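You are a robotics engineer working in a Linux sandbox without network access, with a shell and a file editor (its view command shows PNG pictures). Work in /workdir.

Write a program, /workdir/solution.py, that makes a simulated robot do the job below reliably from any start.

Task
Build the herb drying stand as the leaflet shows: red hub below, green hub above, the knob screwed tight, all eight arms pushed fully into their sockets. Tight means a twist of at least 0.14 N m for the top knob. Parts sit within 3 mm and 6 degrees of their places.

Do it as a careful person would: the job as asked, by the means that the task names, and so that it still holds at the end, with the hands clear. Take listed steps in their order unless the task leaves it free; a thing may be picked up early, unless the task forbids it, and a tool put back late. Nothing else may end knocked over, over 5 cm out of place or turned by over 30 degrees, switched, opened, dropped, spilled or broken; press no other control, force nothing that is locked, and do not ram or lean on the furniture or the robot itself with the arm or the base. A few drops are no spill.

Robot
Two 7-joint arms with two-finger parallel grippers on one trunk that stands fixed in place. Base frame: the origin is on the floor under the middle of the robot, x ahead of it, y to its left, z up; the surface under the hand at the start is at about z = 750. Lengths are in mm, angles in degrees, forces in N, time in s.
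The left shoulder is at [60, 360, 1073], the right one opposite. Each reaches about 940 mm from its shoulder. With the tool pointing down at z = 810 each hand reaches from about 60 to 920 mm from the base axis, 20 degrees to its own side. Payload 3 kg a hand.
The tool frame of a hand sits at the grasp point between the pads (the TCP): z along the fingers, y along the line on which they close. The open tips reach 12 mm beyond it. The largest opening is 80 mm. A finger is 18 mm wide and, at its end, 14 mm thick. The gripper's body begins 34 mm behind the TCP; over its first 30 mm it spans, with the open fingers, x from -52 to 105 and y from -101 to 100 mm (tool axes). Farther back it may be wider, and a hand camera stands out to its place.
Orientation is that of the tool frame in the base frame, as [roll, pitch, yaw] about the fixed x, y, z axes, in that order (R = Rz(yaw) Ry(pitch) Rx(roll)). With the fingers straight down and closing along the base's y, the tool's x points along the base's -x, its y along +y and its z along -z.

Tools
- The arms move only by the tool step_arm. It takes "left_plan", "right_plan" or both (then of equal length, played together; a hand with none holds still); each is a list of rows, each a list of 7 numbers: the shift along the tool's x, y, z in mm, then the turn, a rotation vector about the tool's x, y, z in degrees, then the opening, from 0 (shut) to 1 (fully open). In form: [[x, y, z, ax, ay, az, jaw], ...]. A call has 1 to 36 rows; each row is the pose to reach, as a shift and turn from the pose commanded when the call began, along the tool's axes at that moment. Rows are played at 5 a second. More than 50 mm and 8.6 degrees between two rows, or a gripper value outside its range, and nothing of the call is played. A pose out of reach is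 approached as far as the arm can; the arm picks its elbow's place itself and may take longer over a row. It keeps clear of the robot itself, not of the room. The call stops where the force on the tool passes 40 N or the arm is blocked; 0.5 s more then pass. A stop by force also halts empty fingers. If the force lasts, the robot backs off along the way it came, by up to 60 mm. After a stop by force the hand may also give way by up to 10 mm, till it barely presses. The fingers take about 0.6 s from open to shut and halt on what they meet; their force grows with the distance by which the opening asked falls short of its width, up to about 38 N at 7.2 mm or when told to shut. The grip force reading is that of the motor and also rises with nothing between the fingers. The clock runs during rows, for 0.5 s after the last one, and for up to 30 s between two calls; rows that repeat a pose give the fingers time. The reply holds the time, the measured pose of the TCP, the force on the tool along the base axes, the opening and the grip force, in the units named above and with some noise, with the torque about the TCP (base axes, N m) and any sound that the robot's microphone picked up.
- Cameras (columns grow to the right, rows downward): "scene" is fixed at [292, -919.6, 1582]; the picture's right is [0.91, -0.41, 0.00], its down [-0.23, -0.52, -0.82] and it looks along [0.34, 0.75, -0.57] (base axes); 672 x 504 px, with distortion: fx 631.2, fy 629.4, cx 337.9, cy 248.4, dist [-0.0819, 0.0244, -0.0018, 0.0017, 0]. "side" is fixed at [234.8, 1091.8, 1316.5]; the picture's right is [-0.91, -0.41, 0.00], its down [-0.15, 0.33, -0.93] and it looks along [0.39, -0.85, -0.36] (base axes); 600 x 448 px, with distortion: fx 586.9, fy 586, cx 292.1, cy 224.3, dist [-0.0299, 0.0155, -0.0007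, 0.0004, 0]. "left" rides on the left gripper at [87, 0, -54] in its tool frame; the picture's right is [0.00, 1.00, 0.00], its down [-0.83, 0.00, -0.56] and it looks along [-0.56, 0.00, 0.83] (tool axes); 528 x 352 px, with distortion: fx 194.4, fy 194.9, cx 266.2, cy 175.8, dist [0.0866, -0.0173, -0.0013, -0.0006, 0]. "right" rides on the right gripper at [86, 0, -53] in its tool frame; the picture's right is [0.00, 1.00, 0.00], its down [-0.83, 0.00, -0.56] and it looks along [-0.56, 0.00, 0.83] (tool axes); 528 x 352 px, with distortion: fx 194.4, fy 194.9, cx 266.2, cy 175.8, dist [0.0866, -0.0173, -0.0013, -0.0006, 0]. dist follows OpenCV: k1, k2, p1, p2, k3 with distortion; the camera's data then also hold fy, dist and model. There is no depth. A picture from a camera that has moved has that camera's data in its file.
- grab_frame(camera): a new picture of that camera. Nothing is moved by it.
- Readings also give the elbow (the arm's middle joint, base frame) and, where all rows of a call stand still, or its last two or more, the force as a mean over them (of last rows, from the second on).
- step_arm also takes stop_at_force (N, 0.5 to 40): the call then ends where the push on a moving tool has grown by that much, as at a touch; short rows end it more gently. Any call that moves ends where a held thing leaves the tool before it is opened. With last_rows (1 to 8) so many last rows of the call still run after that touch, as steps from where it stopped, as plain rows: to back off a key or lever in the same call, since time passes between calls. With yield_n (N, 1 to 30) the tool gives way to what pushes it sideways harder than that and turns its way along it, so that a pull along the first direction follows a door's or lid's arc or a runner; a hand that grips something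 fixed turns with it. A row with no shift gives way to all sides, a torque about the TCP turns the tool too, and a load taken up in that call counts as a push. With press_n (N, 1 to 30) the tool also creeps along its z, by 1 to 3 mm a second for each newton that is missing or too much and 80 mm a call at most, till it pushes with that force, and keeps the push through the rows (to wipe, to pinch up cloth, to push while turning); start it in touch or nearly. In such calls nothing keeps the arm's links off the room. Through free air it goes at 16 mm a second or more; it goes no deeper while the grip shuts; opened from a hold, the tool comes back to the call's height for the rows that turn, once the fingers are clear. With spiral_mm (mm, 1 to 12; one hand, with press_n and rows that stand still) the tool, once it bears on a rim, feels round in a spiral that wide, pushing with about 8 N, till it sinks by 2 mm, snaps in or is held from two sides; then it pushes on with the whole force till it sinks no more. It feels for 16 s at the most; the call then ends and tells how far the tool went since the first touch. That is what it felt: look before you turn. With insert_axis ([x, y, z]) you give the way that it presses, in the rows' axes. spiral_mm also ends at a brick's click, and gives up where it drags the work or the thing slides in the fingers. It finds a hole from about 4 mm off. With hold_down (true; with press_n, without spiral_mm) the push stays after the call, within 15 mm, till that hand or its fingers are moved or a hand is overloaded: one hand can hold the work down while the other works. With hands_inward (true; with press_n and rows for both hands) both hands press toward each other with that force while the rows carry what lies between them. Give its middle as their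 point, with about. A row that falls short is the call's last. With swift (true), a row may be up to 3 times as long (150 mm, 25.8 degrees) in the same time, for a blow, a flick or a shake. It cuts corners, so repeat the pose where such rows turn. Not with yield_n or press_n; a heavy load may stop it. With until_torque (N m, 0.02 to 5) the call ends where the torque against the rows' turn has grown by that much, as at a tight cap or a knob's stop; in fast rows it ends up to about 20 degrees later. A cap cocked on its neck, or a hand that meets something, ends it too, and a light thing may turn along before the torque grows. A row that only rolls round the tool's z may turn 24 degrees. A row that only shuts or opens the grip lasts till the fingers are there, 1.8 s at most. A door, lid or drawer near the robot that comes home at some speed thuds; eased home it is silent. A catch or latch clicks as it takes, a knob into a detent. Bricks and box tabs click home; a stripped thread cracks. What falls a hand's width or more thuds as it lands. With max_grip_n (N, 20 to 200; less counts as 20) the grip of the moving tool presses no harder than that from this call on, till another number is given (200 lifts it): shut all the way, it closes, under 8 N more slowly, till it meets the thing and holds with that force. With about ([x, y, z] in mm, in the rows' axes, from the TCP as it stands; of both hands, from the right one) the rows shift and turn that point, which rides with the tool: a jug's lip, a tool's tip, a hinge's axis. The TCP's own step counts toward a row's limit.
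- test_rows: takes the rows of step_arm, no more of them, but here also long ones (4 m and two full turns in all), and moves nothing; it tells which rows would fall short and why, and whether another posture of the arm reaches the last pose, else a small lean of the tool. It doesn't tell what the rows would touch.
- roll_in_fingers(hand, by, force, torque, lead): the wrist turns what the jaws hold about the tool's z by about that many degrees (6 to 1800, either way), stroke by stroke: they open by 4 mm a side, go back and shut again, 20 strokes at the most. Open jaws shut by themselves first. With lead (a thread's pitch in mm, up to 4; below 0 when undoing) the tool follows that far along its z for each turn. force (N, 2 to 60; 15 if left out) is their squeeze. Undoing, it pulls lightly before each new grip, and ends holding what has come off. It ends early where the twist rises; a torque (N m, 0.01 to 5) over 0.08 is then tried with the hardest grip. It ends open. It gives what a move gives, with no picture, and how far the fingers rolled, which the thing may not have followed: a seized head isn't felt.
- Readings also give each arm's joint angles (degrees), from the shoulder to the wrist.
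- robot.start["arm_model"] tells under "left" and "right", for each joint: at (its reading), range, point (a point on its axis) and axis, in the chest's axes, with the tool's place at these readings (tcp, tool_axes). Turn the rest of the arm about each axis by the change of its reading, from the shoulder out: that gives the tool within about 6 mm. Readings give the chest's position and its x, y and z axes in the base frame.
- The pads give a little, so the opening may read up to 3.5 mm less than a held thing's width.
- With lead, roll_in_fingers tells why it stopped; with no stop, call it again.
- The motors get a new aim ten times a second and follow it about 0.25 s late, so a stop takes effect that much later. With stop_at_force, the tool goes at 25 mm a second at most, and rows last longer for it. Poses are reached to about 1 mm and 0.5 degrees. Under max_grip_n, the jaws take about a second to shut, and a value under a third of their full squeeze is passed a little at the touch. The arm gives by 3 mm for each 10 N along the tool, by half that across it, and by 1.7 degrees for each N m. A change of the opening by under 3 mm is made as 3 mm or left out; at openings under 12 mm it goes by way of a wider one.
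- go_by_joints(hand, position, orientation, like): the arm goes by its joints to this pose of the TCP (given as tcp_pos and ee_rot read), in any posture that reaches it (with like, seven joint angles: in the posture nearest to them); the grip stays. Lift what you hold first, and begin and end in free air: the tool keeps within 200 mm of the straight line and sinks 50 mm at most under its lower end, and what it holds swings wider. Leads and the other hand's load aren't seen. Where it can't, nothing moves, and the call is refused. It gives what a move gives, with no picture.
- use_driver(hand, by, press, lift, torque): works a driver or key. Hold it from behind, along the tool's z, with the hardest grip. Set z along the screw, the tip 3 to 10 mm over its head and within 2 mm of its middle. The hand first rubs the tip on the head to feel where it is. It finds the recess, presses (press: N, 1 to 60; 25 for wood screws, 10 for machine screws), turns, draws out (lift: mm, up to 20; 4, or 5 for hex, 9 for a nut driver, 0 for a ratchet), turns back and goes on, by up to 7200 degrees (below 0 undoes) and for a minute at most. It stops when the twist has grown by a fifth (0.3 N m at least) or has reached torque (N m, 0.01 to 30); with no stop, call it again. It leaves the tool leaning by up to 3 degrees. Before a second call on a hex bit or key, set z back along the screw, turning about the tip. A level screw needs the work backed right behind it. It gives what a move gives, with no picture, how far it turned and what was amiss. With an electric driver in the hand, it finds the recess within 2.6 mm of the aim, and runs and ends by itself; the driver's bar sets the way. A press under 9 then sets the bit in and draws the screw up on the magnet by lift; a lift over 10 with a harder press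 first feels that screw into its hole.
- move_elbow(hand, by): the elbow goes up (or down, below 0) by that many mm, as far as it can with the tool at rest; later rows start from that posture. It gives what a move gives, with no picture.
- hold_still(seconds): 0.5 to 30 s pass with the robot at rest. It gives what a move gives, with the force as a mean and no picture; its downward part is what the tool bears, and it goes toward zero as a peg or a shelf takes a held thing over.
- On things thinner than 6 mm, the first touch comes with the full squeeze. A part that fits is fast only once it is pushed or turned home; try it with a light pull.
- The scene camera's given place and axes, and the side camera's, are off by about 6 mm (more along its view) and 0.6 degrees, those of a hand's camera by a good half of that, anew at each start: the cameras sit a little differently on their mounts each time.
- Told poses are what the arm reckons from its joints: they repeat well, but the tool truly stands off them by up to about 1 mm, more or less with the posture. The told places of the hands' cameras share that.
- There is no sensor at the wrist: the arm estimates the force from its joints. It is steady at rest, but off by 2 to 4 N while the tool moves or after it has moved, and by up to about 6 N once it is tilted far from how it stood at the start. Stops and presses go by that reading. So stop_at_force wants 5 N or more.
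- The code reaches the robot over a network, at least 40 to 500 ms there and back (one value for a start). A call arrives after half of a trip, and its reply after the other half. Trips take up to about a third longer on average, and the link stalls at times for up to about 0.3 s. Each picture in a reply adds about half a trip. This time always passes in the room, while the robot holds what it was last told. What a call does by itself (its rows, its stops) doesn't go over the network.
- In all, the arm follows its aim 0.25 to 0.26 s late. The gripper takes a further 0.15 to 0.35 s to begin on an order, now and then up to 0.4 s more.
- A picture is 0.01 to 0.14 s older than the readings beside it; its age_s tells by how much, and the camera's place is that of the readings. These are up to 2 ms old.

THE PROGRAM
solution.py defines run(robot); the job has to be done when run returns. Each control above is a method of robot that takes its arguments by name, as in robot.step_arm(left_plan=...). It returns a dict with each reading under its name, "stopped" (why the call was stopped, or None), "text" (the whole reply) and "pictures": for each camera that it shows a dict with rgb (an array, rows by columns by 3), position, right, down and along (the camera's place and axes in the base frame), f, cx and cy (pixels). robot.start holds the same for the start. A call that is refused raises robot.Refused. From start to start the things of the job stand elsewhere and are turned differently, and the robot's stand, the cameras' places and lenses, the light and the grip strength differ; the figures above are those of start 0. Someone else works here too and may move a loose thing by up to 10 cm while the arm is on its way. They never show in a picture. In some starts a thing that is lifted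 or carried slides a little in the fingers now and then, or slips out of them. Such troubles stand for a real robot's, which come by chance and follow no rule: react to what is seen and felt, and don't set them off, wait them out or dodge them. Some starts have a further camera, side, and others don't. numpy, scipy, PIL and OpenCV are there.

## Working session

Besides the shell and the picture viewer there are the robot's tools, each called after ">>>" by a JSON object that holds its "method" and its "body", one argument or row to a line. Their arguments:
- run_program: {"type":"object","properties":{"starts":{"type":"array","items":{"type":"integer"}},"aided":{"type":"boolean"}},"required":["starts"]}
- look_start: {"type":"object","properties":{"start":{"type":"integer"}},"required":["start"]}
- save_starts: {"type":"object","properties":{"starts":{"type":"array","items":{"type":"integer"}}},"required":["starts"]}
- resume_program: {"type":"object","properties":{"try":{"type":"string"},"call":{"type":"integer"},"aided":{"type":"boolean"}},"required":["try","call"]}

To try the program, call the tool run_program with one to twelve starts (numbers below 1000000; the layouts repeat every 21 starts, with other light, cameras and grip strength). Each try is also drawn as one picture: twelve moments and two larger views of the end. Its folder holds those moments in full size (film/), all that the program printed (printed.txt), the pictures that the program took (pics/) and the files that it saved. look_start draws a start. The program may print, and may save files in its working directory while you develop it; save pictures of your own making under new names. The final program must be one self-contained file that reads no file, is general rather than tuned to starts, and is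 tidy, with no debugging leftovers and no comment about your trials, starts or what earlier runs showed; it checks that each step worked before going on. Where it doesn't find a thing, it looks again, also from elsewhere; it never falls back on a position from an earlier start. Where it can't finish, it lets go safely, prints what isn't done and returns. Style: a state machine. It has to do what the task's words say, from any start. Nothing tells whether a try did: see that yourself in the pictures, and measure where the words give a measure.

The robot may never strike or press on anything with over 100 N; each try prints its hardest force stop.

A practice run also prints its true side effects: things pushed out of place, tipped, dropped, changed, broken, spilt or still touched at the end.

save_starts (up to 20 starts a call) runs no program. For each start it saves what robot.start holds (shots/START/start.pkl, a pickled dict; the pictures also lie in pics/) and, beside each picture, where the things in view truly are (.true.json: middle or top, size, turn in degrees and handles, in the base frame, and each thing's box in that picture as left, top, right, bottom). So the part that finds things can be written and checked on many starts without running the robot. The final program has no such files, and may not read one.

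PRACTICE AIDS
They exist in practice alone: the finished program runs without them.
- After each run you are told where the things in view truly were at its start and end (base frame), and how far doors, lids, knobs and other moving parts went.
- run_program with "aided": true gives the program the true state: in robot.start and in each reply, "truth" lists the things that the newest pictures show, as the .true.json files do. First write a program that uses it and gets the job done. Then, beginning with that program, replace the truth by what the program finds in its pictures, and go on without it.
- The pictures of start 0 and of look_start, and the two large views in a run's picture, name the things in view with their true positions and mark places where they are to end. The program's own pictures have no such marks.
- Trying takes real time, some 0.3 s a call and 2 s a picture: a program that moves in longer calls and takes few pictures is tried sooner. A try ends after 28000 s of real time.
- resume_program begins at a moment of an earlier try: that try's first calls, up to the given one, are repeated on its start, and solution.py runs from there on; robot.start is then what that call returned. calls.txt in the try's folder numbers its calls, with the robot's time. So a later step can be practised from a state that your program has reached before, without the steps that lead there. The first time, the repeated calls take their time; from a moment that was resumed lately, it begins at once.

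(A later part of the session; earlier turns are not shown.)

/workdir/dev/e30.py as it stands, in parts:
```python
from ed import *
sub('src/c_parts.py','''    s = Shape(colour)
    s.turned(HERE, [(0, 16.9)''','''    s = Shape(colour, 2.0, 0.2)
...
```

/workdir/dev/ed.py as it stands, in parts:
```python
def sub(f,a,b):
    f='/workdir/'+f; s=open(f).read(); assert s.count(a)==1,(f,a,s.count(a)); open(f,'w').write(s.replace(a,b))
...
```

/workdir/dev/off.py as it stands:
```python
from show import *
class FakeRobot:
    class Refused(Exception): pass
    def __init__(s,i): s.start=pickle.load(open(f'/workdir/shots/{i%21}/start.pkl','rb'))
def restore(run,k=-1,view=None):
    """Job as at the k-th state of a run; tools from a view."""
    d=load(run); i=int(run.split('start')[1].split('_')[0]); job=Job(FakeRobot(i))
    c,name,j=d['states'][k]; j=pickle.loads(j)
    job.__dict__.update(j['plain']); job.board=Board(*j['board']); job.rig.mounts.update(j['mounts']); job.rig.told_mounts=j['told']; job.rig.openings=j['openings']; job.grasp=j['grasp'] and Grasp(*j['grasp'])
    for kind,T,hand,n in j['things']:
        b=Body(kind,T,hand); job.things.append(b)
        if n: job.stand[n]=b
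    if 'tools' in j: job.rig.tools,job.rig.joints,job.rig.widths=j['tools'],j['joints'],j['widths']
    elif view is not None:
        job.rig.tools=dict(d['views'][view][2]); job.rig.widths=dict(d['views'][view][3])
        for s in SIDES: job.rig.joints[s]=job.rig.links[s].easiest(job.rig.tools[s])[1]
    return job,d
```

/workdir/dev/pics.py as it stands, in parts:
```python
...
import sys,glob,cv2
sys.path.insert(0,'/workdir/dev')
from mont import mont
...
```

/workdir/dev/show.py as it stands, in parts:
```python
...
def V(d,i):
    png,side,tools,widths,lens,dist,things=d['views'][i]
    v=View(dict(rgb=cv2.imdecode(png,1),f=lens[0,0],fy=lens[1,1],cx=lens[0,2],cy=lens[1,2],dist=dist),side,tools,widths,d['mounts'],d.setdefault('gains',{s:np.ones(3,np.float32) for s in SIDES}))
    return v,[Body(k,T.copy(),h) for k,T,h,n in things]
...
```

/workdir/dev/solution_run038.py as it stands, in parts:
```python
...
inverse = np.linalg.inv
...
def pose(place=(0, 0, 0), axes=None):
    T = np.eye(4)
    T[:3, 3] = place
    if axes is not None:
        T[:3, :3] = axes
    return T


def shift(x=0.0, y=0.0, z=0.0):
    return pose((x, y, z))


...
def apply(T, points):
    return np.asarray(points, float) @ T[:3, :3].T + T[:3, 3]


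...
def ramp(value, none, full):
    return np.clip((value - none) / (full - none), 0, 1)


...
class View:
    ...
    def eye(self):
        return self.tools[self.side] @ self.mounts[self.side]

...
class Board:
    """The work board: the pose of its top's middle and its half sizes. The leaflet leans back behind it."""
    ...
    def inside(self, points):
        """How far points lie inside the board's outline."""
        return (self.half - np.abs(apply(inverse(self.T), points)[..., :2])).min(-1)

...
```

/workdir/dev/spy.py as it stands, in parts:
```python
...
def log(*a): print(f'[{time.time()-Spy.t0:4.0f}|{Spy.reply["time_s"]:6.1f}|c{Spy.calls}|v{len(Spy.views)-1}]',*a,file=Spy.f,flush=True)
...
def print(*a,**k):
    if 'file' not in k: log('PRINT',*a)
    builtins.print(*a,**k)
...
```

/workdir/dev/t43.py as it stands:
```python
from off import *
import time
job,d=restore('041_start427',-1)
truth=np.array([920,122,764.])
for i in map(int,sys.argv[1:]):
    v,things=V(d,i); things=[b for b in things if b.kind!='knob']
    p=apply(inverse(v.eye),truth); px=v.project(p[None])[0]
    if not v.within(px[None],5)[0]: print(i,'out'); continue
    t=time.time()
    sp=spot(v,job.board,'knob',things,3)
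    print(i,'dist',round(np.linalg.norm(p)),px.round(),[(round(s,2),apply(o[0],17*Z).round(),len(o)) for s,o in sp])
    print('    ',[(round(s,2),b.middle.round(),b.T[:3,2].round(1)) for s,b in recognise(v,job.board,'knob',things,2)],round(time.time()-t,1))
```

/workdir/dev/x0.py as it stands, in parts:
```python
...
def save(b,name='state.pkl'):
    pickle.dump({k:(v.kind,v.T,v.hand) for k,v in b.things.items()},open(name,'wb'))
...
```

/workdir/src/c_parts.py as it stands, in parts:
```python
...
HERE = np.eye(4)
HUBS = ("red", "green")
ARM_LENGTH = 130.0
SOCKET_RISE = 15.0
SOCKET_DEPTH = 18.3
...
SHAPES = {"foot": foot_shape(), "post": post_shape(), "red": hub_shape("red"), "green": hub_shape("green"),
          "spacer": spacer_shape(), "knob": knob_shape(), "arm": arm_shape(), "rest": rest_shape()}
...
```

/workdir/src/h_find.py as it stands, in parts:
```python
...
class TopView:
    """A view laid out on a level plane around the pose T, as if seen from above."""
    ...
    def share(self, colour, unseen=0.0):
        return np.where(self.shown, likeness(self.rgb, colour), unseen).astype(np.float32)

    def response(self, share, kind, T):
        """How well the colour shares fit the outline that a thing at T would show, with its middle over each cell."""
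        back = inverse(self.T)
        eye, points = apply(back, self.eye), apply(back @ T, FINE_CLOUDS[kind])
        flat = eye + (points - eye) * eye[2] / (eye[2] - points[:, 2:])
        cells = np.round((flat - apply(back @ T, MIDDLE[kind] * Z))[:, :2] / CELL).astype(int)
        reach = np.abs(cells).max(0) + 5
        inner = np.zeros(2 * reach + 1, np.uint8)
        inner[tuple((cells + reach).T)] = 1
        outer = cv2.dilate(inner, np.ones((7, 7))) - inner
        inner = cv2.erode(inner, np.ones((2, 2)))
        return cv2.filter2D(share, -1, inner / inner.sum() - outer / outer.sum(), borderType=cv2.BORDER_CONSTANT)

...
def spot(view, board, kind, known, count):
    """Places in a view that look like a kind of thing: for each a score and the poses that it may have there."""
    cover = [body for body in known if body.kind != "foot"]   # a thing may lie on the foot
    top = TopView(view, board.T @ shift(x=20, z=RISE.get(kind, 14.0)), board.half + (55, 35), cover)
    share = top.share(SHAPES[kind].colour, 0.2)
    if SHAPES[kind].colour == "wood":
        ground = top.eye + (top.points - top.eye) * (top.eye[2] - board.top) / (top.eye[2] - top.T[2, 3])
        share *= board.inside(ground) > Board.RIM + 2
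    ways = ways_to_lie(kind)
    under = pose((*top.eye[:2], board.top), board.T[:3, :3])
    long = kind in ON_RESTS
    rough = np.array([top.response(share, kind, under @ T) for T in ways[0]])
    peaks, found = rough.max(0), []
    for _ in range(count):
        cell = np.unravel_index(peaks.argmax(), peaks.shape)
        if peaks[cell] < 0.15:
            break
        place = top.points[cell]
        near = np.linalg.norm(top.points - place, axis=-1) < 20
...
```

```bash
cd /workdir; cat dev/ed.py; cat dev/t35.py; cat dev/t42.py; cat dev/tests.py; cat dev/spy.py; sed -n 75,90p src/d_vision.py
```

```text
def sub(f,a,b):
    f='/workdir/'+f; s=open(f).read(); assert s.count(a)==1,(f,a,s.count(a)); open(f,'w').write(s.replace(a,b))
def between_(f,a,b,new):
    """replace from the start of a up to the start of b (or the end)"""
    f='/workdir/'+f; s=open(f).read(); assert s.count(a)==1,(f,a,s.count(a)); i=s.index(a); j=len(s) if b is None else s.index(b,i+1); open(f,'w').write(s[:i]+new+s[j:])
"""Survey regression: stock from the first views of debug runs against the true places."""
from off import *
import time,re
for run in sys.argv[1:]:
    job,d=restore(run,1); old=list(job.things); gains=pickle.loads(d['states'][1][2])['gains']
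    d['gains']=gains; d['mounts']=d['told']
    n=int(re.findall(r'v(\d+)\] == learn',open(f'/workdir/runs/{run}/log.txt').read())[0])
    views=[V(d,i)[0] for i in range(n-2,n+1)]; job.things=[]; t=time.time(); job.take_stock(views,KIT)
    diff=[(b.kind,b.middle.round(),b.T[:3,2].round(2)) for b in job.things if min([np.linalg.norm(b.middle-o.middle)+min(angle(b.T[:3,2],o.T[:3,2]),angle(-b.T[:3,2],o.T[:3,2]) if b.kind=='arm' else 999) for o in old if o.kind==b.kind],default=99)>4]
    print(run,len(old),len(job.things),diff,round(time.time()-t),flush=True)
from off import *
run='040_start322'; d=load(run); job,_=restore(run,3)
for i in (0,1,2):
    v,_=V(d,i); print(i,[(round(s,2),b.middle,b.T[:3,2]) for s,b in recognise(v,job.board,'knob',[])])
for i in (16,20,24):
    v,things=V(d,i); b=[x for x in things if x.kind=='knob'][0]; others=[x for x in things if x is not b]
    m,s=best_of(v,job.board,'knob',[b.T]+look_alikes(v,job.board,b),others); print(i,b.T[:3,2],m,s.middle,s.T[:3,2])
STOP_TROUBLES=20; STOP_TIME=3300
MODES={400:'side',401:'side',402:'lay',403:'lay',404:'short',405:'short'}
_run=run
def run(robot):
    mode=None
    for n,m in MODES.items():
        s=pickle.load(open(f'/workdir/shots/{n}/start.pkl','rb'))
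        if all(np.abs(np.subtract(s[k],robot.start[k])).max()<0.6 for k in ('left_tcp_pos','right_tcp_pos')) and np.abs(np.subtract(s['pictures']['scene']['position'],robot.start['pictures']['scene']['position'])).max()<0.2: mode=m
    builtins.print('mode',mode); done=set()
    if mode=='side':
        ch=Handler.check_hold
        def check(self):
            key=self.next_part,Spy.states[-1][1]
            if key in done or key[0] not in ('post','red','spacer','knob','red arm 1','green arm 1','green arm 3'): return ch(self)
            done.add(key); log('TEST spoil the belief',key)
            self.held.T=turn(Y,12 if len(done)%2 else -25)@self.held.T
            return ch(self)
        Handler.check_hold=check
    if mode=='lay':
        pi=Job.put_in
        def put(self):
            n=self.next_part
            if n in done or n not in ('red arm 2','green arm 1','green arm 3'): return pi(self)
            done.add(n); f=self.stand['foot'].middle; sg=SIGN[self.held.hand]
            self.free_places=lambda body:[pose((f[0]+x,f[1]+sg*y,self.board.top)) for x,y in ((-90,90),(-110,40),(-60,130),(-100,140),(20,130))]
            try: self.set_down()
            finally: del self.free_places
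            log('TEST laid')
            if n!='green arm 1':
                g=grasps
                body,view=self.locate('arm',self.stray_arm())
                globals()['grasps']=lambda k:[x for x in g(k) if not x.firm]
                try: self.bring_near(body,view)
                finally: globals()['grasps']=g
                log('TEST moved loosely')
            return 'recover'
        Job.put_in=put
    if mode=='short':
        ph=Handler.push_home
        def push(self,name,roll,release):
            if name in done or name not in ('red arm 2','green arm 2','green arm 4'): return ph(self,name,roll,release)
            done.add(name); log('TEST short'); self.slide(name,roll,{'red arm 2':8,'green arm 2':4.5,'green arm 4':6}[name]); return True
        Handler.push_home=push
    _run(robot)
import pickle,time,os
np.set_printoptions(precision=2,suppress=True,linewidth=220)
class Spy:
    views=[]; t0=time.time(); job=None; calls=0; n=0; f=open('log.txt','w')
def log(*a): print(f'[{time.time()-Spy.t0:4.0f}|{Spy.reply["time_s"]:6.1f}|c{Spy.calls}|v{len(Spy.views)-1}]',*a,file=Spy.f,flush=True)
def wrap_(cls,name,after):
    f=getattr(cls,name)
    def g(self,*a,**k):
        r=f(self,*a,**k); after(self,r,*a,**k); return r
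    setattr(cls,name,g)
def snap(job): return [(b.kind,b.T.copy(),b.hand,next((n for n,x in job.stand.items() if x is b),None)) for b in job.things]
def keep(self,v,side):
    Spy.views.append([cv2.imencode('.png',v.rgb.astype(np.uint8))[1],v.side,v.tools,dict(self.widths),v.lens,v.dist,snap(Spy.job)]); v.index=len(Spy.views)-1
wrap_(Rig,'look',keep)
wrap_(Rig,'read',lambda s,r,reply:setattr(Spy,'reply',reply))
def idx(views): return [getattr(v,'index',-1) for v in views]
def stamp(views):
    for v in views:
        if hasattr(v,'index'): Spy.views[v.index][6]=snap(Spy.job)
_measure=measure; _fit=fit
def measure(views,free,*a,**k):
    Spy.n+=1; r=_measure(views,free,*a,**k); Spy.n-=1
    if free.bodies[0] in Spy.job.things: log('  measure',free.bodies[0].kind,idx(views),f'{r:.2f}',free.tally[:,0].astype(int),free.step); stamp(views)
    return r
def fit(views,free,*a,**k):
    r=_fit(views,free,*a,**k)
    if not Spy.n and len(free)==2 and a[-1]==(5,3,2,2): log('  fit',idx(views),*[f'{f.bodies[0].kind} {[round(float(f.match([i])),2) for i in range(len(views))]} {f.tally[:,0].astype(int)} {f.step}' for f in free]); stamp(views)
    return r
_plan=make_plan
def make_plan(bench,body,*a,**k):
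    p=_plan(bench,body,*a,**k)
    if p is None: log('  plan',body.kind,body.middle,'NONE')
    else:
        G=p.grasp.T; log('  plan',body.kind,body.middle,f'{p.side} c{p.cost:.1f} w{p.grasp.width} lean{angle(-G[:3,2],Z):.0f} z{G[2,3]:.0f} tilt{angle(-(p.T@G)[:3,2],Z):.0f}/{angle(-(p.goal.T@G)[:3,2],Z):.0f} gc{p.goal.cost:.1f}')
    return p
_vant=vantages
def vantages(rig,space,side,points,*a):
    t=time.time(); r=_vant(rig,space,side,points,*a)
    if r:
        e=(r[0][0]@rig.mounts[side])[:3,3]-points.mean(0); log(f'  vantage {side} n{len(r)} far{np.linalg.norm(e):.0f} rise{90-angle(e,Z):.0f} head{heading(e):.0f} lean{angle(-r[0][0][:3,2],Z):.0f} {time.time()-t:.1f}s')
    return r
wrap_(Handler,'seen_in_joint',lambda s,r,name,*a:log('  in joint',name,round(r[0],2),round(s.height_over_seat(name,r[1]),1)))
wrap_(Bench,'locate',lambda s,r,*a:log('  located',r[0].kind,r[0].middle,r[0].T[:3,2]))
wrap_(Handler,'gauge',lambda s,r,*a:log('  gauge doubt',round(r[1],3)))
wrap_(Handler,'seen_height',lambda s,r,name:log('  height',round(r,1),'told',round(s.height_over_seat(name,s.held),1),'F',Spy.reply[s.held.hand+'_force']))
wrap_(Bench,'calibrate',lambda s,r,side,*a:log('mount',side,between(s.rig.told_mounts[side],s.rig.mounts[side])))
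wrap_(Bench,'take_stock',lambda s,r,*a:log('stock',[(t.kind,*t.middle.round().astype(int).tolist()) for t in s.things if t.kind!='rest']))
wrap_(Handler,'take',lambda s,r,*a:log('  took',s.rig.widths[s.held.hand],Spy.reply[s.held.hand+'_grip_force']))
wrap_(Job,'see_board',lambda s,r:log('board',r,s.board.T[:3,3],s.board.half,s.rig.gains))
def state_(name):
    f=getattr(Job,name)
    def g(self):
        log('==',name,self.next_part); Spy.states.append((Spy.calls,name,keepjob(self)))
        try: return f(self)
        except (ValueError,LookupError):
            import traceback; log('BUG',traceback.format_exc()); builtins.print('BUG',traceback.format_exc()[-400:]); raise
    setattr(Job,name,g)
def keepjob(j):
    d={k:v for k,v in j.__dict__.items() if k not in ('rig','board','things','stand','held','grasp','far_views','unseated','survey','setbacks')}
    return pickle.dumps(dict(plain=d,things=snap(j),board=(j.board.T,j.board.half),gains={s:g.copy() for s,g in j.rig.gains.items()},mounts=dict(j.rig.mounts),told=j.rig.told_mounts,openings=dict(j.rig.openings),grasp=j.grasp and tuple(j.grasp),tools=j.rig.tools,joints=j.rig.joints,widths=j.rig.widths))
Spy.states=[]
for n in ('survey','learn_cameras','place_foot','gather','fetch','put_in','tighten','inspect','recover','draw_out','lay_down','give_up'):
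    if hasattr(Job,n): state_(n)
import builtins
def print(*a,**k):
    if 'file' not in k: log('PRINT',*a)
    builtins.print(*a,**k)
class Count:
    def __init__(s,robot): s._r=robot; s.start=robot.start; s.Refused=robot.Refused
    def __getattr__(s,n):
        f=getattr(s._r,n)
        def g(**k):
            if Spy.job and Spy.reply['time_s']>STOP_TIME: raise Halt
            Spy.calls+=1; r=f(**k)
            if n!='grab_frame':
                if r['stopped']: log('  STOP',n,r['stopped'],[np.array(r[x+'_force']) for x in SIDES])
                ex=[l for l in r['text'].split('\n') if l and not l.startswith(('left_','right_','time_s','chest','stopped')) and 'joints allow' not in l]
                if ex: log('  TEXT',n,ex)
            return r
        return g
RESUME=[('025_start13',257)]
STOP_TROUBLES=9; STOP_TIME=4000
class Halt(Exception): pass
_recover=Job.recover
def recover_(self):
    Spy.troubles=getattr(Spy,'troubles',0)+1
    if Spy.troubles>=STOP_TROUBLES: 
        Spy.states.append((Spy.calls,'recover',keepjob(self)))
        for s in SIDES: self.rig.look(s)
        raise Halt
    return _recover(self)
Job.recover=recover_
def run(robot):
    robot=Count(robot); resumed=robot.start['time_s']>1
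    if resumed:
        opts=[]
        for run_,call in RESUME:
            c,name,j=[s for s in pickle.load(open(f'/workdir/runs/{run_}/spy.pkl','rb'))['states'] if s[0]==call][0]; j=pickle.loads(j)
            opts.append((sum(np.linalg.norm(j['tools'][s][:3,3]-robot.start[s+'_tcp_pos']) for s in SIDES),c,name,j))
        _,c,name,j=min(opts,key=first)
        robot.start=dict(robot.start); robot.start['pictures']={s:robot._r.grab_frame(camera=s)['pictures'][s] for s in SIDES}; Spy.calls=c+2
    job=Spy.job=Job(robot)
    if resumed:
        job.__dict__.update(j['plain']); job.board=Board(*j['board']); job.rig.mounts.update(j['mounts']); job.rig.gains.update(j.get('gains',{})); job.rig.told_mounts=j['told']; job.rig.openings=j['openings']; job.grasp=j['grasp'] and Grasp(*j['grasp'])
        for kind,T,hand,n in j['things']:
            b=Body(kind,T,hand); job.things.append(b)
            if n: job.stand[n]=b
        job.survey=lambda:name
        for h in HUBS:
            if h in job.stand and not any('arm' in n for n in job.stand): job.admit(h,job.stand[h])
    try: job.run()
    except (Trouble,Halt): pass
    except Exception:
        import traceback; log(traceback.format_exc()); print('CRASH',traceback.format_exc()[-600:])
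    finally: pickle.dump(dict(views=Spy.views,gains=job.rig.gains,mounts=job.rig.mounts,told=job.rig.told_mounts,states=Spy.states),open('spy.pkl','wb'))
        gain = 1 + r2 * (k1 + r2 * (k2 + r2 * k3))
        bent = np.column_stack([x * gain + 2 * p1 * x * y + p2 * (r2 + 2 * x * x),
                                y * gain + 2 * p2 * x * y + p1 * (r2 + 2 * y * y)])
        return bent * np.diag(self.lens)[:2] + self.lens[:2, 2]

    def within(self, pixels, margin=5):
        return np.all((pixels > margin) & (pixels < np.array(self.rgb.shape[1::-1]) - 1 - margin), axis=-1)

    def sample(self, pixels):
        u, v = np.moveaxis(pixels.astype(np.float32), -1, 0)
        return cv2.remap(self.rgb, u, v, cv2.INTER_CUBIC, borderMode=cv2.BORDER_REPLICATE) * self.gains[self.side]

    def hidden(self, points, bodies):
        return behind(self.eye[:3, 3], points, bodies + self.hands, self.tools, 1.0)
```

```bash
cd /workdir; cat > /tmp/e.py <<'EOF'
import sys; sys.path.insert(0,'/workdir/dev')
from ed import *
sub('src/h_find.py','''    def response(self, share, kind, T):''','''    def standing_out(self):
        """How much each cell differs from the ground around it, from 0 to 1."""
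        rgb = self.rgb.clip(0, 255).astype(np.uint8)
        return ramp(np.linalg.norm(np.log((rgb + 10.0) / (cv2.medianBlur(rgb, 45) + 10.0)), axis=-1), 0.12, 0.35)

    def response(self, share, kind, T):''')
sub('src/h_find.py','''        share *= board.inside(ground) > Board.RIM + 2
''','''        share *= board.inside(ground) > Board.RIM + 2
    if kind in TURNED_SMALL:   # their colours are near to that of the table
        share *= np.where(top.shown, top.standing_out(), 1)
''')
sub('src/c_parts.py','''HUBS = ("red", "green")
''','''HUBS = ("red", "green")
SMALL = ("spacer", "knob")
''')
sub('src/h_find.py','TURNED_SMALL','SMALL')
EOF
python3 /tmp/e.py; cd dev;  OMP_NUM_THREADS=1 python3 t43.py 22 23 84 85 88 90 91 94 95 96 101 105 109 129
```

```text
22 dist 358 [161.  69.] [(0.59, array([908., 125., 767.]), 2), (0.39, array([564., 295., 767.]), 2), (0.4, array([562., 359., 767.]), 2)]
     [(np.float64(1.44), array([919., 116., 764.]), array([-0.2,  1. ,  0. ]))] 4.9
23 dist 345 [191. 183.] [(0.46, array([558., -37., 767.]), 2), (0.47, array([562., 123., 767.]), 2), (0.48, array([558., -93., 767.]), 2)]
     [] 5.0
84 dist 389 [432. 106.] [(0.41, array([564., 347., 767.]), 2), (0.34, array([560., 113., 767.]), 2), (0.32, array([562., 243., 767.]), 2)]
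     [(np.float64(1.21), array([544., 101., 764.]), array([-0.2, -1. , -0. ]))] 5.5
85 dist 378 [241.  66.] [(0.42, array([560., 109., 767.]), 2), (0.57, array([916., 117., 767.]), 2), (0.36, array([554., 269., 767.]), 2)]
     [(np.float64(1.42), array([916., 117., 767.]), array([-0.,  0.,  1.]))] 4.5
88 dist 358 [318.  30.] [(0.42, array([558., -61., 767.]), 2), (0.43, array([560., 103., 767.]), 2), (0.35, array([554., 449., 767.]), 2)]
     [(np.float64(0.97), array([538., 106., 767.]), array([-0., -0.,  1.]))] 7.0
90 dist 387 [361. 243.] [(0.28, array([886., 145., 776.]), 2), (0.31, array([592., 379., 776.]), 2), (0.27, array([562., 271., 767.]), 2)]
     [(np.float64(0.95), array([892., 136., 776.]), array([-0.,  0.,  1.]))] 6.6
91 dist 371 [287.  25.] [(0.37, array([558., -53., 767.]), 2), (0.34, array([556., 321., 767.]), 2), (0.35, array([558., 249., 767.]), 2)]
     [] 7.4
94 dist 381 [393. 113.] [(0.46, array([560., 121., 767.]), 2), (0.57, array([908., 129., 767.]), 2), (0.33, array([564., 249., 767.]), 2)]
     [(np.float64(1.26), array([908., 128., 767.]), array([ 0., -0.,  1.]))] 7.4
95 dist 392 [190.  64.] [(0.55, array([914., 117., 767.]), 2), (0.42, array([560., 121., 767.]), 2), (0.34, array([ 554., -137.,  767.]), 2)]
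     [(np.float64(1.41), array([916., 118., 767.]), array([-0., -0.,  1.]))] 6.0
96 dist 166 [328.  95.] [(0.37, array([608.,  97., 776.]), 2), (0.4, array([588.,  31., 776.]), 2), (0.26, array([ 588., -409.,  767.]), 2)]
     [] 6.9
101 dist 169 [342.  78.] [(0.76, array([920., 121., 764.]), 1), (0.59, array([898., 221., 767.]), 2)]
     [(np.float64(1.66), array([920., 121., 764.]), array([-0.2,  1. ,  0. ]))] 3.5
105 dist 155 [326.  88.] [(0.37, array([554.,  39., 767.]), 2), (0.44, array([896., 199., 767.]), 2)]
     [] 3.8
109 dist 170 [277. 122.] [(0.77, array([916., 121., 767.]), 2), (0.58, array([896., 189., 767.]), 2)]
     [(np.float64(1.69), array([919., 121., 764.]), array([-0.2,  1. ,  0. ]))] 4.0
129 dist 163 [275. 126.] [(0.3, array([ 622., -383.,  764.]), 1), (0.66, array([922., 119., 767.]), 2)]
     [(np.float64(1.54), array([920., 125., 767.]), array([ 0., -0.,  1.])), (np.float64(0.95), array([ 613., -399.,  764.]), array([-0.5, -0.9, -0. ]))] 4.5
```

```bash
cd /workdir/dev; cat > t44.py <<'EOF'
from off import *
job,d=restore('041_start427',-1)
ims=[]
for i in map(int,sys.argv[1:]):
    v,things=V(d,i); things=[b for b in things if b.kind not in('knob','foot')]
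    top=TopView(v, job.board.T @ shift(x=20, z=14.0), job.board.half + (55, 35), things)
    g=lambda a:np.dstack([a*255]*3)
    ims.append(np.vstack([top.rgb.clip(0,255)*top.shown[...,None],g(top.share('brass',.2)),g(top.standing_out())]).astype(np.uint8))
from PIL import Image
Image.fromarray(np.vstack([np.hstack(ims[:3]),np.hstack(ims[3:])])).save('/tmp/a.png')
EOF
OMP_NUM_THREADS=1 python3 t44.py 23 84 91 96 105 88
```

```text
(no output)
```

View /tmp/a.png

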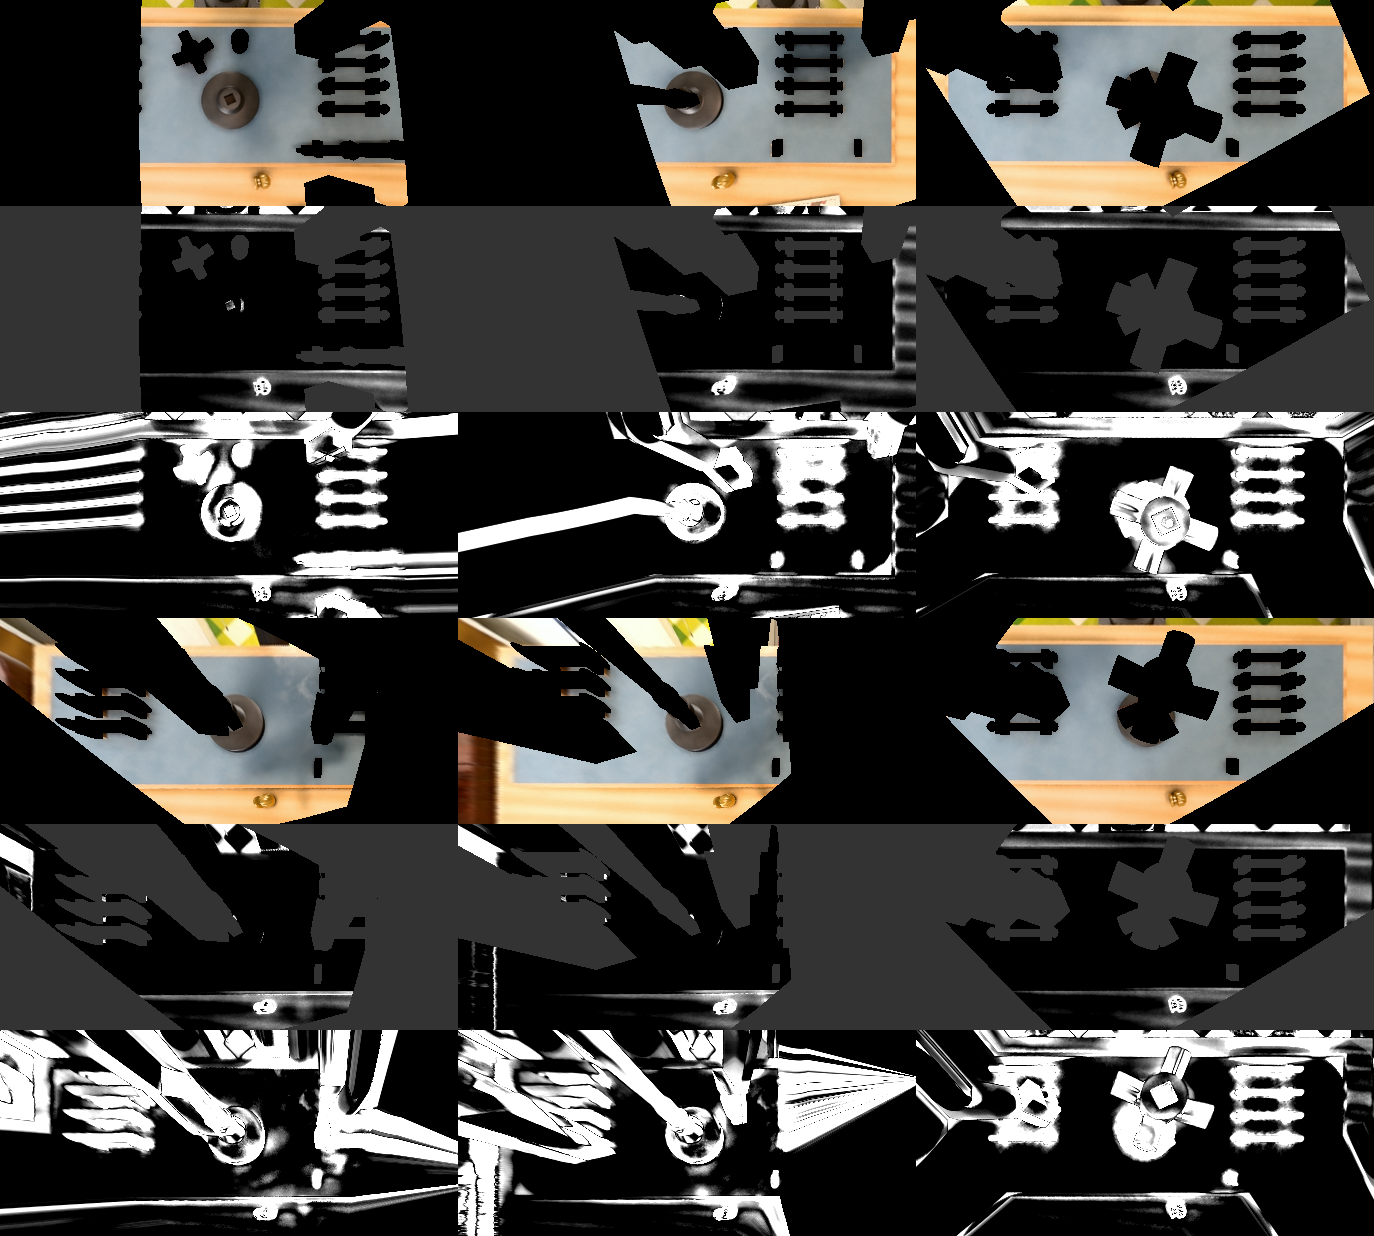

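```bash
cd /workdir; cp src_bak_041/h_find.py src/h_find.py; sed -n 1,40p src/g_room.py; cd dev; cat > t45.py <<'EOF'
from off import *
job,d=restore('041_start427',-1)
board=job.board
for i in map(int,sys.argv[1:]):
    v,things=V(d,i); things=[b for b in things if b.kind not in('knob','foot')]
    top=TopView(v, job.board.T @ shift(x=20, z=14.0), job.board.half + (55, 35), things)
    share=top.share('brass',.2)
    under = pose((*top.eye[:2], board.top), board.T[:3, :3])
    r=top.response(share,'knob',under)
    near=np.linalg.norm(top.points[...,:2]-(920,122),axis=-1)<25
    c=np.unravel_index(r.argmax(),r.shape)
    print(i,r[near].max(),r.max(),top.points[c],c, r[top.points[...,0]>575].max())
EOF
OMP_NUM_THREADS=1 python3 t45.py 22 23 84 91 96 105 88
```

```text
# ----------------------------------------------------------------------------
# Free space: clearances, ways and places to look from
# ----------------------------------------------------------------------------

CORNERS = np.array([(i, j, k) for i in (-1, 1) for j in (-1, 1) for k in (-1, 1)], float)
HAND_CLOUD = gripper_shape(60).cloud(16.0)
# Centres and radii of balls that lie inside an open hand, and the radii of those that cover an arm.
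HAND_BALLS = np.array([(0, 50, -5, 10), (0, -50, -5, 10), (0, 72, -70, 31), (0, -72, -70, 31), (0, 0, -70, 35),
                       (88, 0, -58, 18), (0, 0, -130, 55), (0, 0, -210, 48.0)])
BALL_RADII = np.array([48, 48, 50, 62, 78, 72, 65, 65, 70.0])
FAR_AWAY = 1e4 * Z
JOINT_LEVERS = np.radians([700, 700, 350, 450, 220, 240, 130])   # mm that the hand may go for a degree of each joint
MARGINS = 28, 14, 7
COMPASS = unit([way for way in product((-1, 0, 1), repeat=3) if any(way)])
DETOURS = ((0, 0, 60), (-40, 0, 120), (-110, 40, 80), (-90, 0, 200), (-30, 110, 90), (-120, 130, 10), (0, 200, 40),
           (-200, 100, 160), (-180, 0, 280))


def arm_balls(link, joints):
    """Centres of balls that cover an arm from the back of the hand to the elbow."""
    elbow, wrist, tool = (v[0] for v in link.forward(joints))
    return np.vstack([apply(tool, np.outer((-150, -190, -225), Z)), np.linspace(wrist, elbow, 6)])


class Board:
    """The work board: the pose of its top's middle and its half sizes. The leaflet leans back behind it."""
    THICKNESS, RIM = 9.0, 10.0

    def __init__(self, T, half):
        self.T, self.half, self.top = T, np.asarray(half, float), T[2, 3]

    def inside(self, points):
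        """How far points lie inside the board's outline."""
        return (self.half - np.abs(apply(inverse(self.T), points)[..., :2])).min(-1)

    def height(self, points):
        return self.top - self.THICKNESS * (self.inside(points) < -2)

22 0.3979213 0.5490731 [561.61 490.92 773.  ] (np.int64(4), np.int64(450)) 0.3979213
23 0.40836036 0.6048881 [563.61 -35.08 773.  ] (np.int64(5), np.int64(187)) 0.40836036
84 0.3498175 0.5304918 [567.61 118.92 773.  ] (np.int64(7), np.int64(264)) 0.40745908
91 0.2878311 0.4703559 [561.61 -53.08 773.  ] (np.int64(4), np.int64(178)) 0.37292275
96 0.31301275 0.6846807 [599.61  94.92 773.  ] (np.int64(23), np.int64(252)) 0.6846807
105 0.3182647 0.62977004 [567.61  48.92 773.  ] (np.int64(7), np.int64(229)) 0.5300046
88 0.35155883 0.5947994 [561.61 -61.08 773.  ] (np.int64(4), np.int64(174)) 0.35155883
```

```bash
cd /workdir; cat > /tmp/e.py <<'EOF'
import sys; sys.path.insert(0,'/workdir/dev')
from ed import *
sub('src/h_find.py','''    if SHAPES[kind].colour == "wood":
        ground = top.eye + (top.points - top.eye) * (top.eye[2] - board.top) / (top.eye[2] - top.T[2, 3])
        share *= board.inside(ground) > Board.RIM + 2
''','''    ground = top.eye + (top.points - top.eye) * (top.eye[2] - board.top) / (top.eye[2] - top.T[2, 3])
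    share[apply(inverse(board.T), ground)[..., 0] < -board.half[0] - 10] *= 0.4   # mostly the floor before the table
    if SHAPES[kind].colour == "wood":
        share *= board.inside(ground) > Board.RIM + 2
''')
EOF
python3 /tmp/e.py; cd dev;  OMP_NUM_THREADS=1 python3 t43.py 22 23 84 85 88 90 91 94 95 96 101 105 109 129
```

```text
22 dist 358 [161.  69.] [(0.39, array([598., 407., 776.]), 2), (0.5, array([908., 125., 767.]), 2), (0.38, array([738., 467., 776.]), 2)]
     [(np.float64(1.37), array([919., 116., 764.]), array([-0.2,  1. ,  0. ]))] 5.9
23 dist 345 [191. 183.] [(0.52, array([916., 117., 767.]), 2)]
     [(np.float64(1.38), array([917., 117., 767.]), array([-0., -0.,  1.]))] 2.5
84 dist 389 [432. 106.] [(0.35, array([598., 383., 776.]), 2), (0.45, array([910., 127., 767.]), 2), (0.26, array([774., 475., 776.]), 2)]
     [(np.float64(1.19), array([913., 125., 767.]), array([0., 0., 1.]))] 6.8
85 dist 378 [241.  66.] [(0.49, array([916., 117., 767.]), 2), (0.33, array([774., 473., 776.]), 2), (0.28, array([690., 489., 767.]), 2)]
     [(np.float64(1.34), array([916., 117., 767.]), array([-0.,  0.,  1.]))] 5.1
88 dist 358 [318.  30.] [(0.49, array([916., 115., 767.]), 2), (0.25, array([596., 411., 776.]), 2)]
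     [(np.float64(1.38), array([916., 118., 767.]), array([ 0., -0.,  1.]))] 6.0
90 dist 387 [361. 243.] [(0.32, array([594., 425., 776.]), 2), (0.28, array([886., 151., 776.]), 2), (0.34, array([768., 475., 776.]), 2)]
     [] 6.0
91 dist 371 [287.  25.] [(0.32, array([592., 409., 776.]), 2), (0.42, array([900., 105., 767.]), 2), (0.27, array([594., 381., 776.]), 2)]
     [(np.float64(1.31), array([915., 117., 767.]), array([-0., -0.,  1.]))] 8.0
94 dist 381 [393. 113.] [(0.48, array([908., 129., 767.]), 2), (0.31, array([602., 451., 776.]), 2), (0.27, array([772., 471., 776.]), 2)]
     [(np.float64(1.17), array([908., 128., 767.]), array([ 0., -0.,  1.]))] 5.3
95 dist 392 [190.  64.] [(0.44, array([914., 117., 767.]), 2), (0.33, array([770., 475., 776.]), 2), (0.27, array([690., 489., 767.]), 2)]
     [(np.float64(1.3), array([916., 118., 767.]), array([-0., -0.,  1.]))] 5.4
96 dist 166 [328.  95.] [(0.32, array([ 618., -379.,  764.]), 1), (0.44, array([920., 113., 767.]), 2)]
     [] 4.3
101 dist 169 [342.  78.] [(0.65, array([920., 121., 764.]), 1), (0.42, array([896., 221., 767.]), 2)]
     [(np.float64(1.56), array([920., 121., 764.]), array([-0.2,  1. ,  0. ]))] 3.2
105 dist 155 [326.  88.] [(0.41, array([896., 197., 767.]), 2), (0.37, array([894.,  77., 767.]), 2)]
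     [] 3.6
109 dist 170 [277. 122.] [(0.62, array([916., 121., 767.]), 2), (0.46, array([896., 191., 767.]), 2)]
     [(np.float64(1.54), array([919., 121., 764.]), array([-0.2,  1. ,  0. ]))] 3.9
129 dist 163 [275. 126.] [(0.3, array([ 608., -409.,  767.]), 2), (0.52, array([922., 117., 767.]), 2)]
     [(np.float64(1.4), array([920., 124., 767.]), array([ 0., -0.,  1.]))] 4.0
```

```bash
cd /workdir; cat > /tmp/e.py <<'EOF'
import sys; sys.path.insert(0,'/workdir/dev')
from ed import *
sub('src/h_find.py','''    def response(self, share, kind, T):''','''    def standing_out(self):
        """How much each cell differs from the ground around it, from 0 to 1."""
        rgb = self.rgb.clip(0, 255).astype(np.uint8)
        difference = np.linalg.norm(np.log((rgb + 10.0) / (cv2.medianBlur(rgb, 45) + 10.0)), axis=-1)
        return np.where(self.shown, ramp(difference, 0.12, 0.35), 1)

    def response(self, share, kind, T):''')
sub('src/h_find.py','''        share *= board.inside(ground) > Board.RIM + 2
''','''        share *= board.inside(ground) > Board.RIM + 2
    if kind in SMALL:   # their colours are near to that of the table
        share *= top.standing_out()
''')
EOF
python3 /tmp/e.py; cd dev;  OMP_NUM_THREADS=1 python3 t43.py 22 23 84 85 88 90 91 94 95 96 101 105 109 129; ls ../runs | grep -c .; ls ../runs/*/spy.pkl | sed 's/.*runs.//; s/.spy.pkl//' | tr '\n' ' '
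```

```text
22 dist 358 [161.  69.] [(0.59, array([908., 125., 767.]), 2), (0.38, array([600., 399., 776.]), 2), (0.36, array([598., 427., 776.]), 2)]
     [(np.float64(1.44), array([919., 116., 764.]), array([-0.2,  1. ,  0. ]))] 7.1
23 dist 345 [191. 183.] [(0.62, array([916., 117., 767.]), 2)]
     [(np.float64(1.48), array([917., 117., 767.]), array([-0., -0.,  1.]))] 2.8
84 dist 389 [432. 106.] [(0.55, array([910., 127., 767.]), 2), (0.27, array([598., 383., 776.]), 2)]
     [(np.float64(1.29), array([913., 125., 767.]), array([0., 0., 1.]))] 5.3
85 dist 378 [241.  66.] [(0.57, array([916., 117., 767.]), 2)]
     [(np.float64(1.42), array([916., 117., 767.]), array([-0.,  0.,  1.]))] 3.3
88 dist 358 [318.  30.] [(0.58, array([916., 115., 767.]), 2), (0.26, array([596., 395., 776.]), 2)]
     [(np.float64(1.47), array([916., 118., 767.]), array([ 0., -0.,  1.]))] 4.3
90 dist 387 [361. 243.] [(0.28, array([886., 145., 776.]), 2), (0.29, array([594., 429., 776.]), 2), (0.29, array([594., 381., 776.]), 2)]
     [(np.float64(0.95), array([892., 136., 776.]), array([-0.,  0.,  1.]))] 6.6
91 dist 371 [287.  25.] [(0.55, array([914., 117., 767.]), 2), (0.28, array([594., 381., 776.]), 2), (0.27, array([594., 381., 776.]), 2)]
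     [(np.float64(1.43), array([915., 117., 767.]), array([-0.,  0.,  1.]))] 7.0
94 dist 381 [393. 113.] [(0.57, array([908., 129., 767.]), 2), (0.26, array([608., 447., 776.]), 2)]
     [(np.float64(1.26), array([908., 128., 767.]), array([ 0., -0.,  1.]))] 5.5
95 dist 392 [190.  64.] [(0.55, array([914., 117., 767.]), 2)]
     [(np.float64(1.41), array([916., 118., 767.]), array([-0., -0.,  1.]))] 4.4
96 dist 166 [328.  95.] [(0.55, array([920., 115., 767.]), 2), (0.36, array([900., 195., 767.]), 2)]
     [(np.float64(1.34), array([919., 116., 767.]), array([-0., -0.,  1.]))] 3.4
101 dist 169 [342.  78.] [(0.76, array([920., 121., 764.]), 1), (0.59, array([898., 221., 767.]), 2)]
     [(np.float64(1.66), array([920., 121., 764.]), array([-0.2,  1. ,  0. ]))] 3.7
105 dist 155 [326.  88.] [(0.44, array([896., 199., 767.]), 2), (0.55, array([922., 119., 767.]), 2), (0.37, array([892.,  83., 767.]), 2)]
     [(np.float64(1.49), array([920., 122., 764.]), array([-0.2,  1. ,  0. ]))] 6.1
109 dist 170 [277. 122.] [(0.77, array([916., 121., 767.]), 2), (0.58, array([896., 189., 767.]), 2)]
     [(np.float64(1.69), array([919., 121., 764.]), array([-0.2,  1. ,  0. ]))] 4.7
129 dist 163 [275. 126.] [(0.31, array([ 608., -409.,  767.]), 2), (0.66, array([922., 119., 767.]), 2)]
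     [(np.float64(1.54), array([920., 125., 767.]), array([ 0., -0.,  1.]))] 4.0
134
018_start0 018_start1 018_start11 018_start13 018_start5 018_start7 021_start1 021_start13 021_start5 021_start7 022_start1 022_start13 022_start5 022_start7 023_start13 023_start2 023_start3 023_start4 023_start5 023_start7 024_start13 025_start13 026_start0 026_start13 026_start2 026_start3 026_start5 026_start7 027_start7 028_start7 029_start1 029_start10 029_start11 029_start12 029_start13 029_start4 029_start5 029_start6 029_start8 029_start9 030_start15 030_start19 030_start22 030_start25 030_start26 030_start27 030_start28 030_start29 030_start31 030_start32 030_start33 030_start34 032_start15 032_start23 032_start24 032_start26 032_start28 032_start30 032_start35 032_start37 032_start38 032_start39 032_start41 032_start42 037_start210 037_start211 037_start214 037_start215 037_start216 037_start218 037_start220 037_start221 037_start222 037_start223 037_start229 037_start26 040_start315 040_start317 040_start322 040_start330 040_start331 040_start332 040_start400 040_start401 040_start402 040_start403 040_start404 040_start405 041_start402 041_start403 041_start404 041_start405 041_start424 041_start426 041_start427 041_start428 041_start430 041_start435 041_start437 041_start439 
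```

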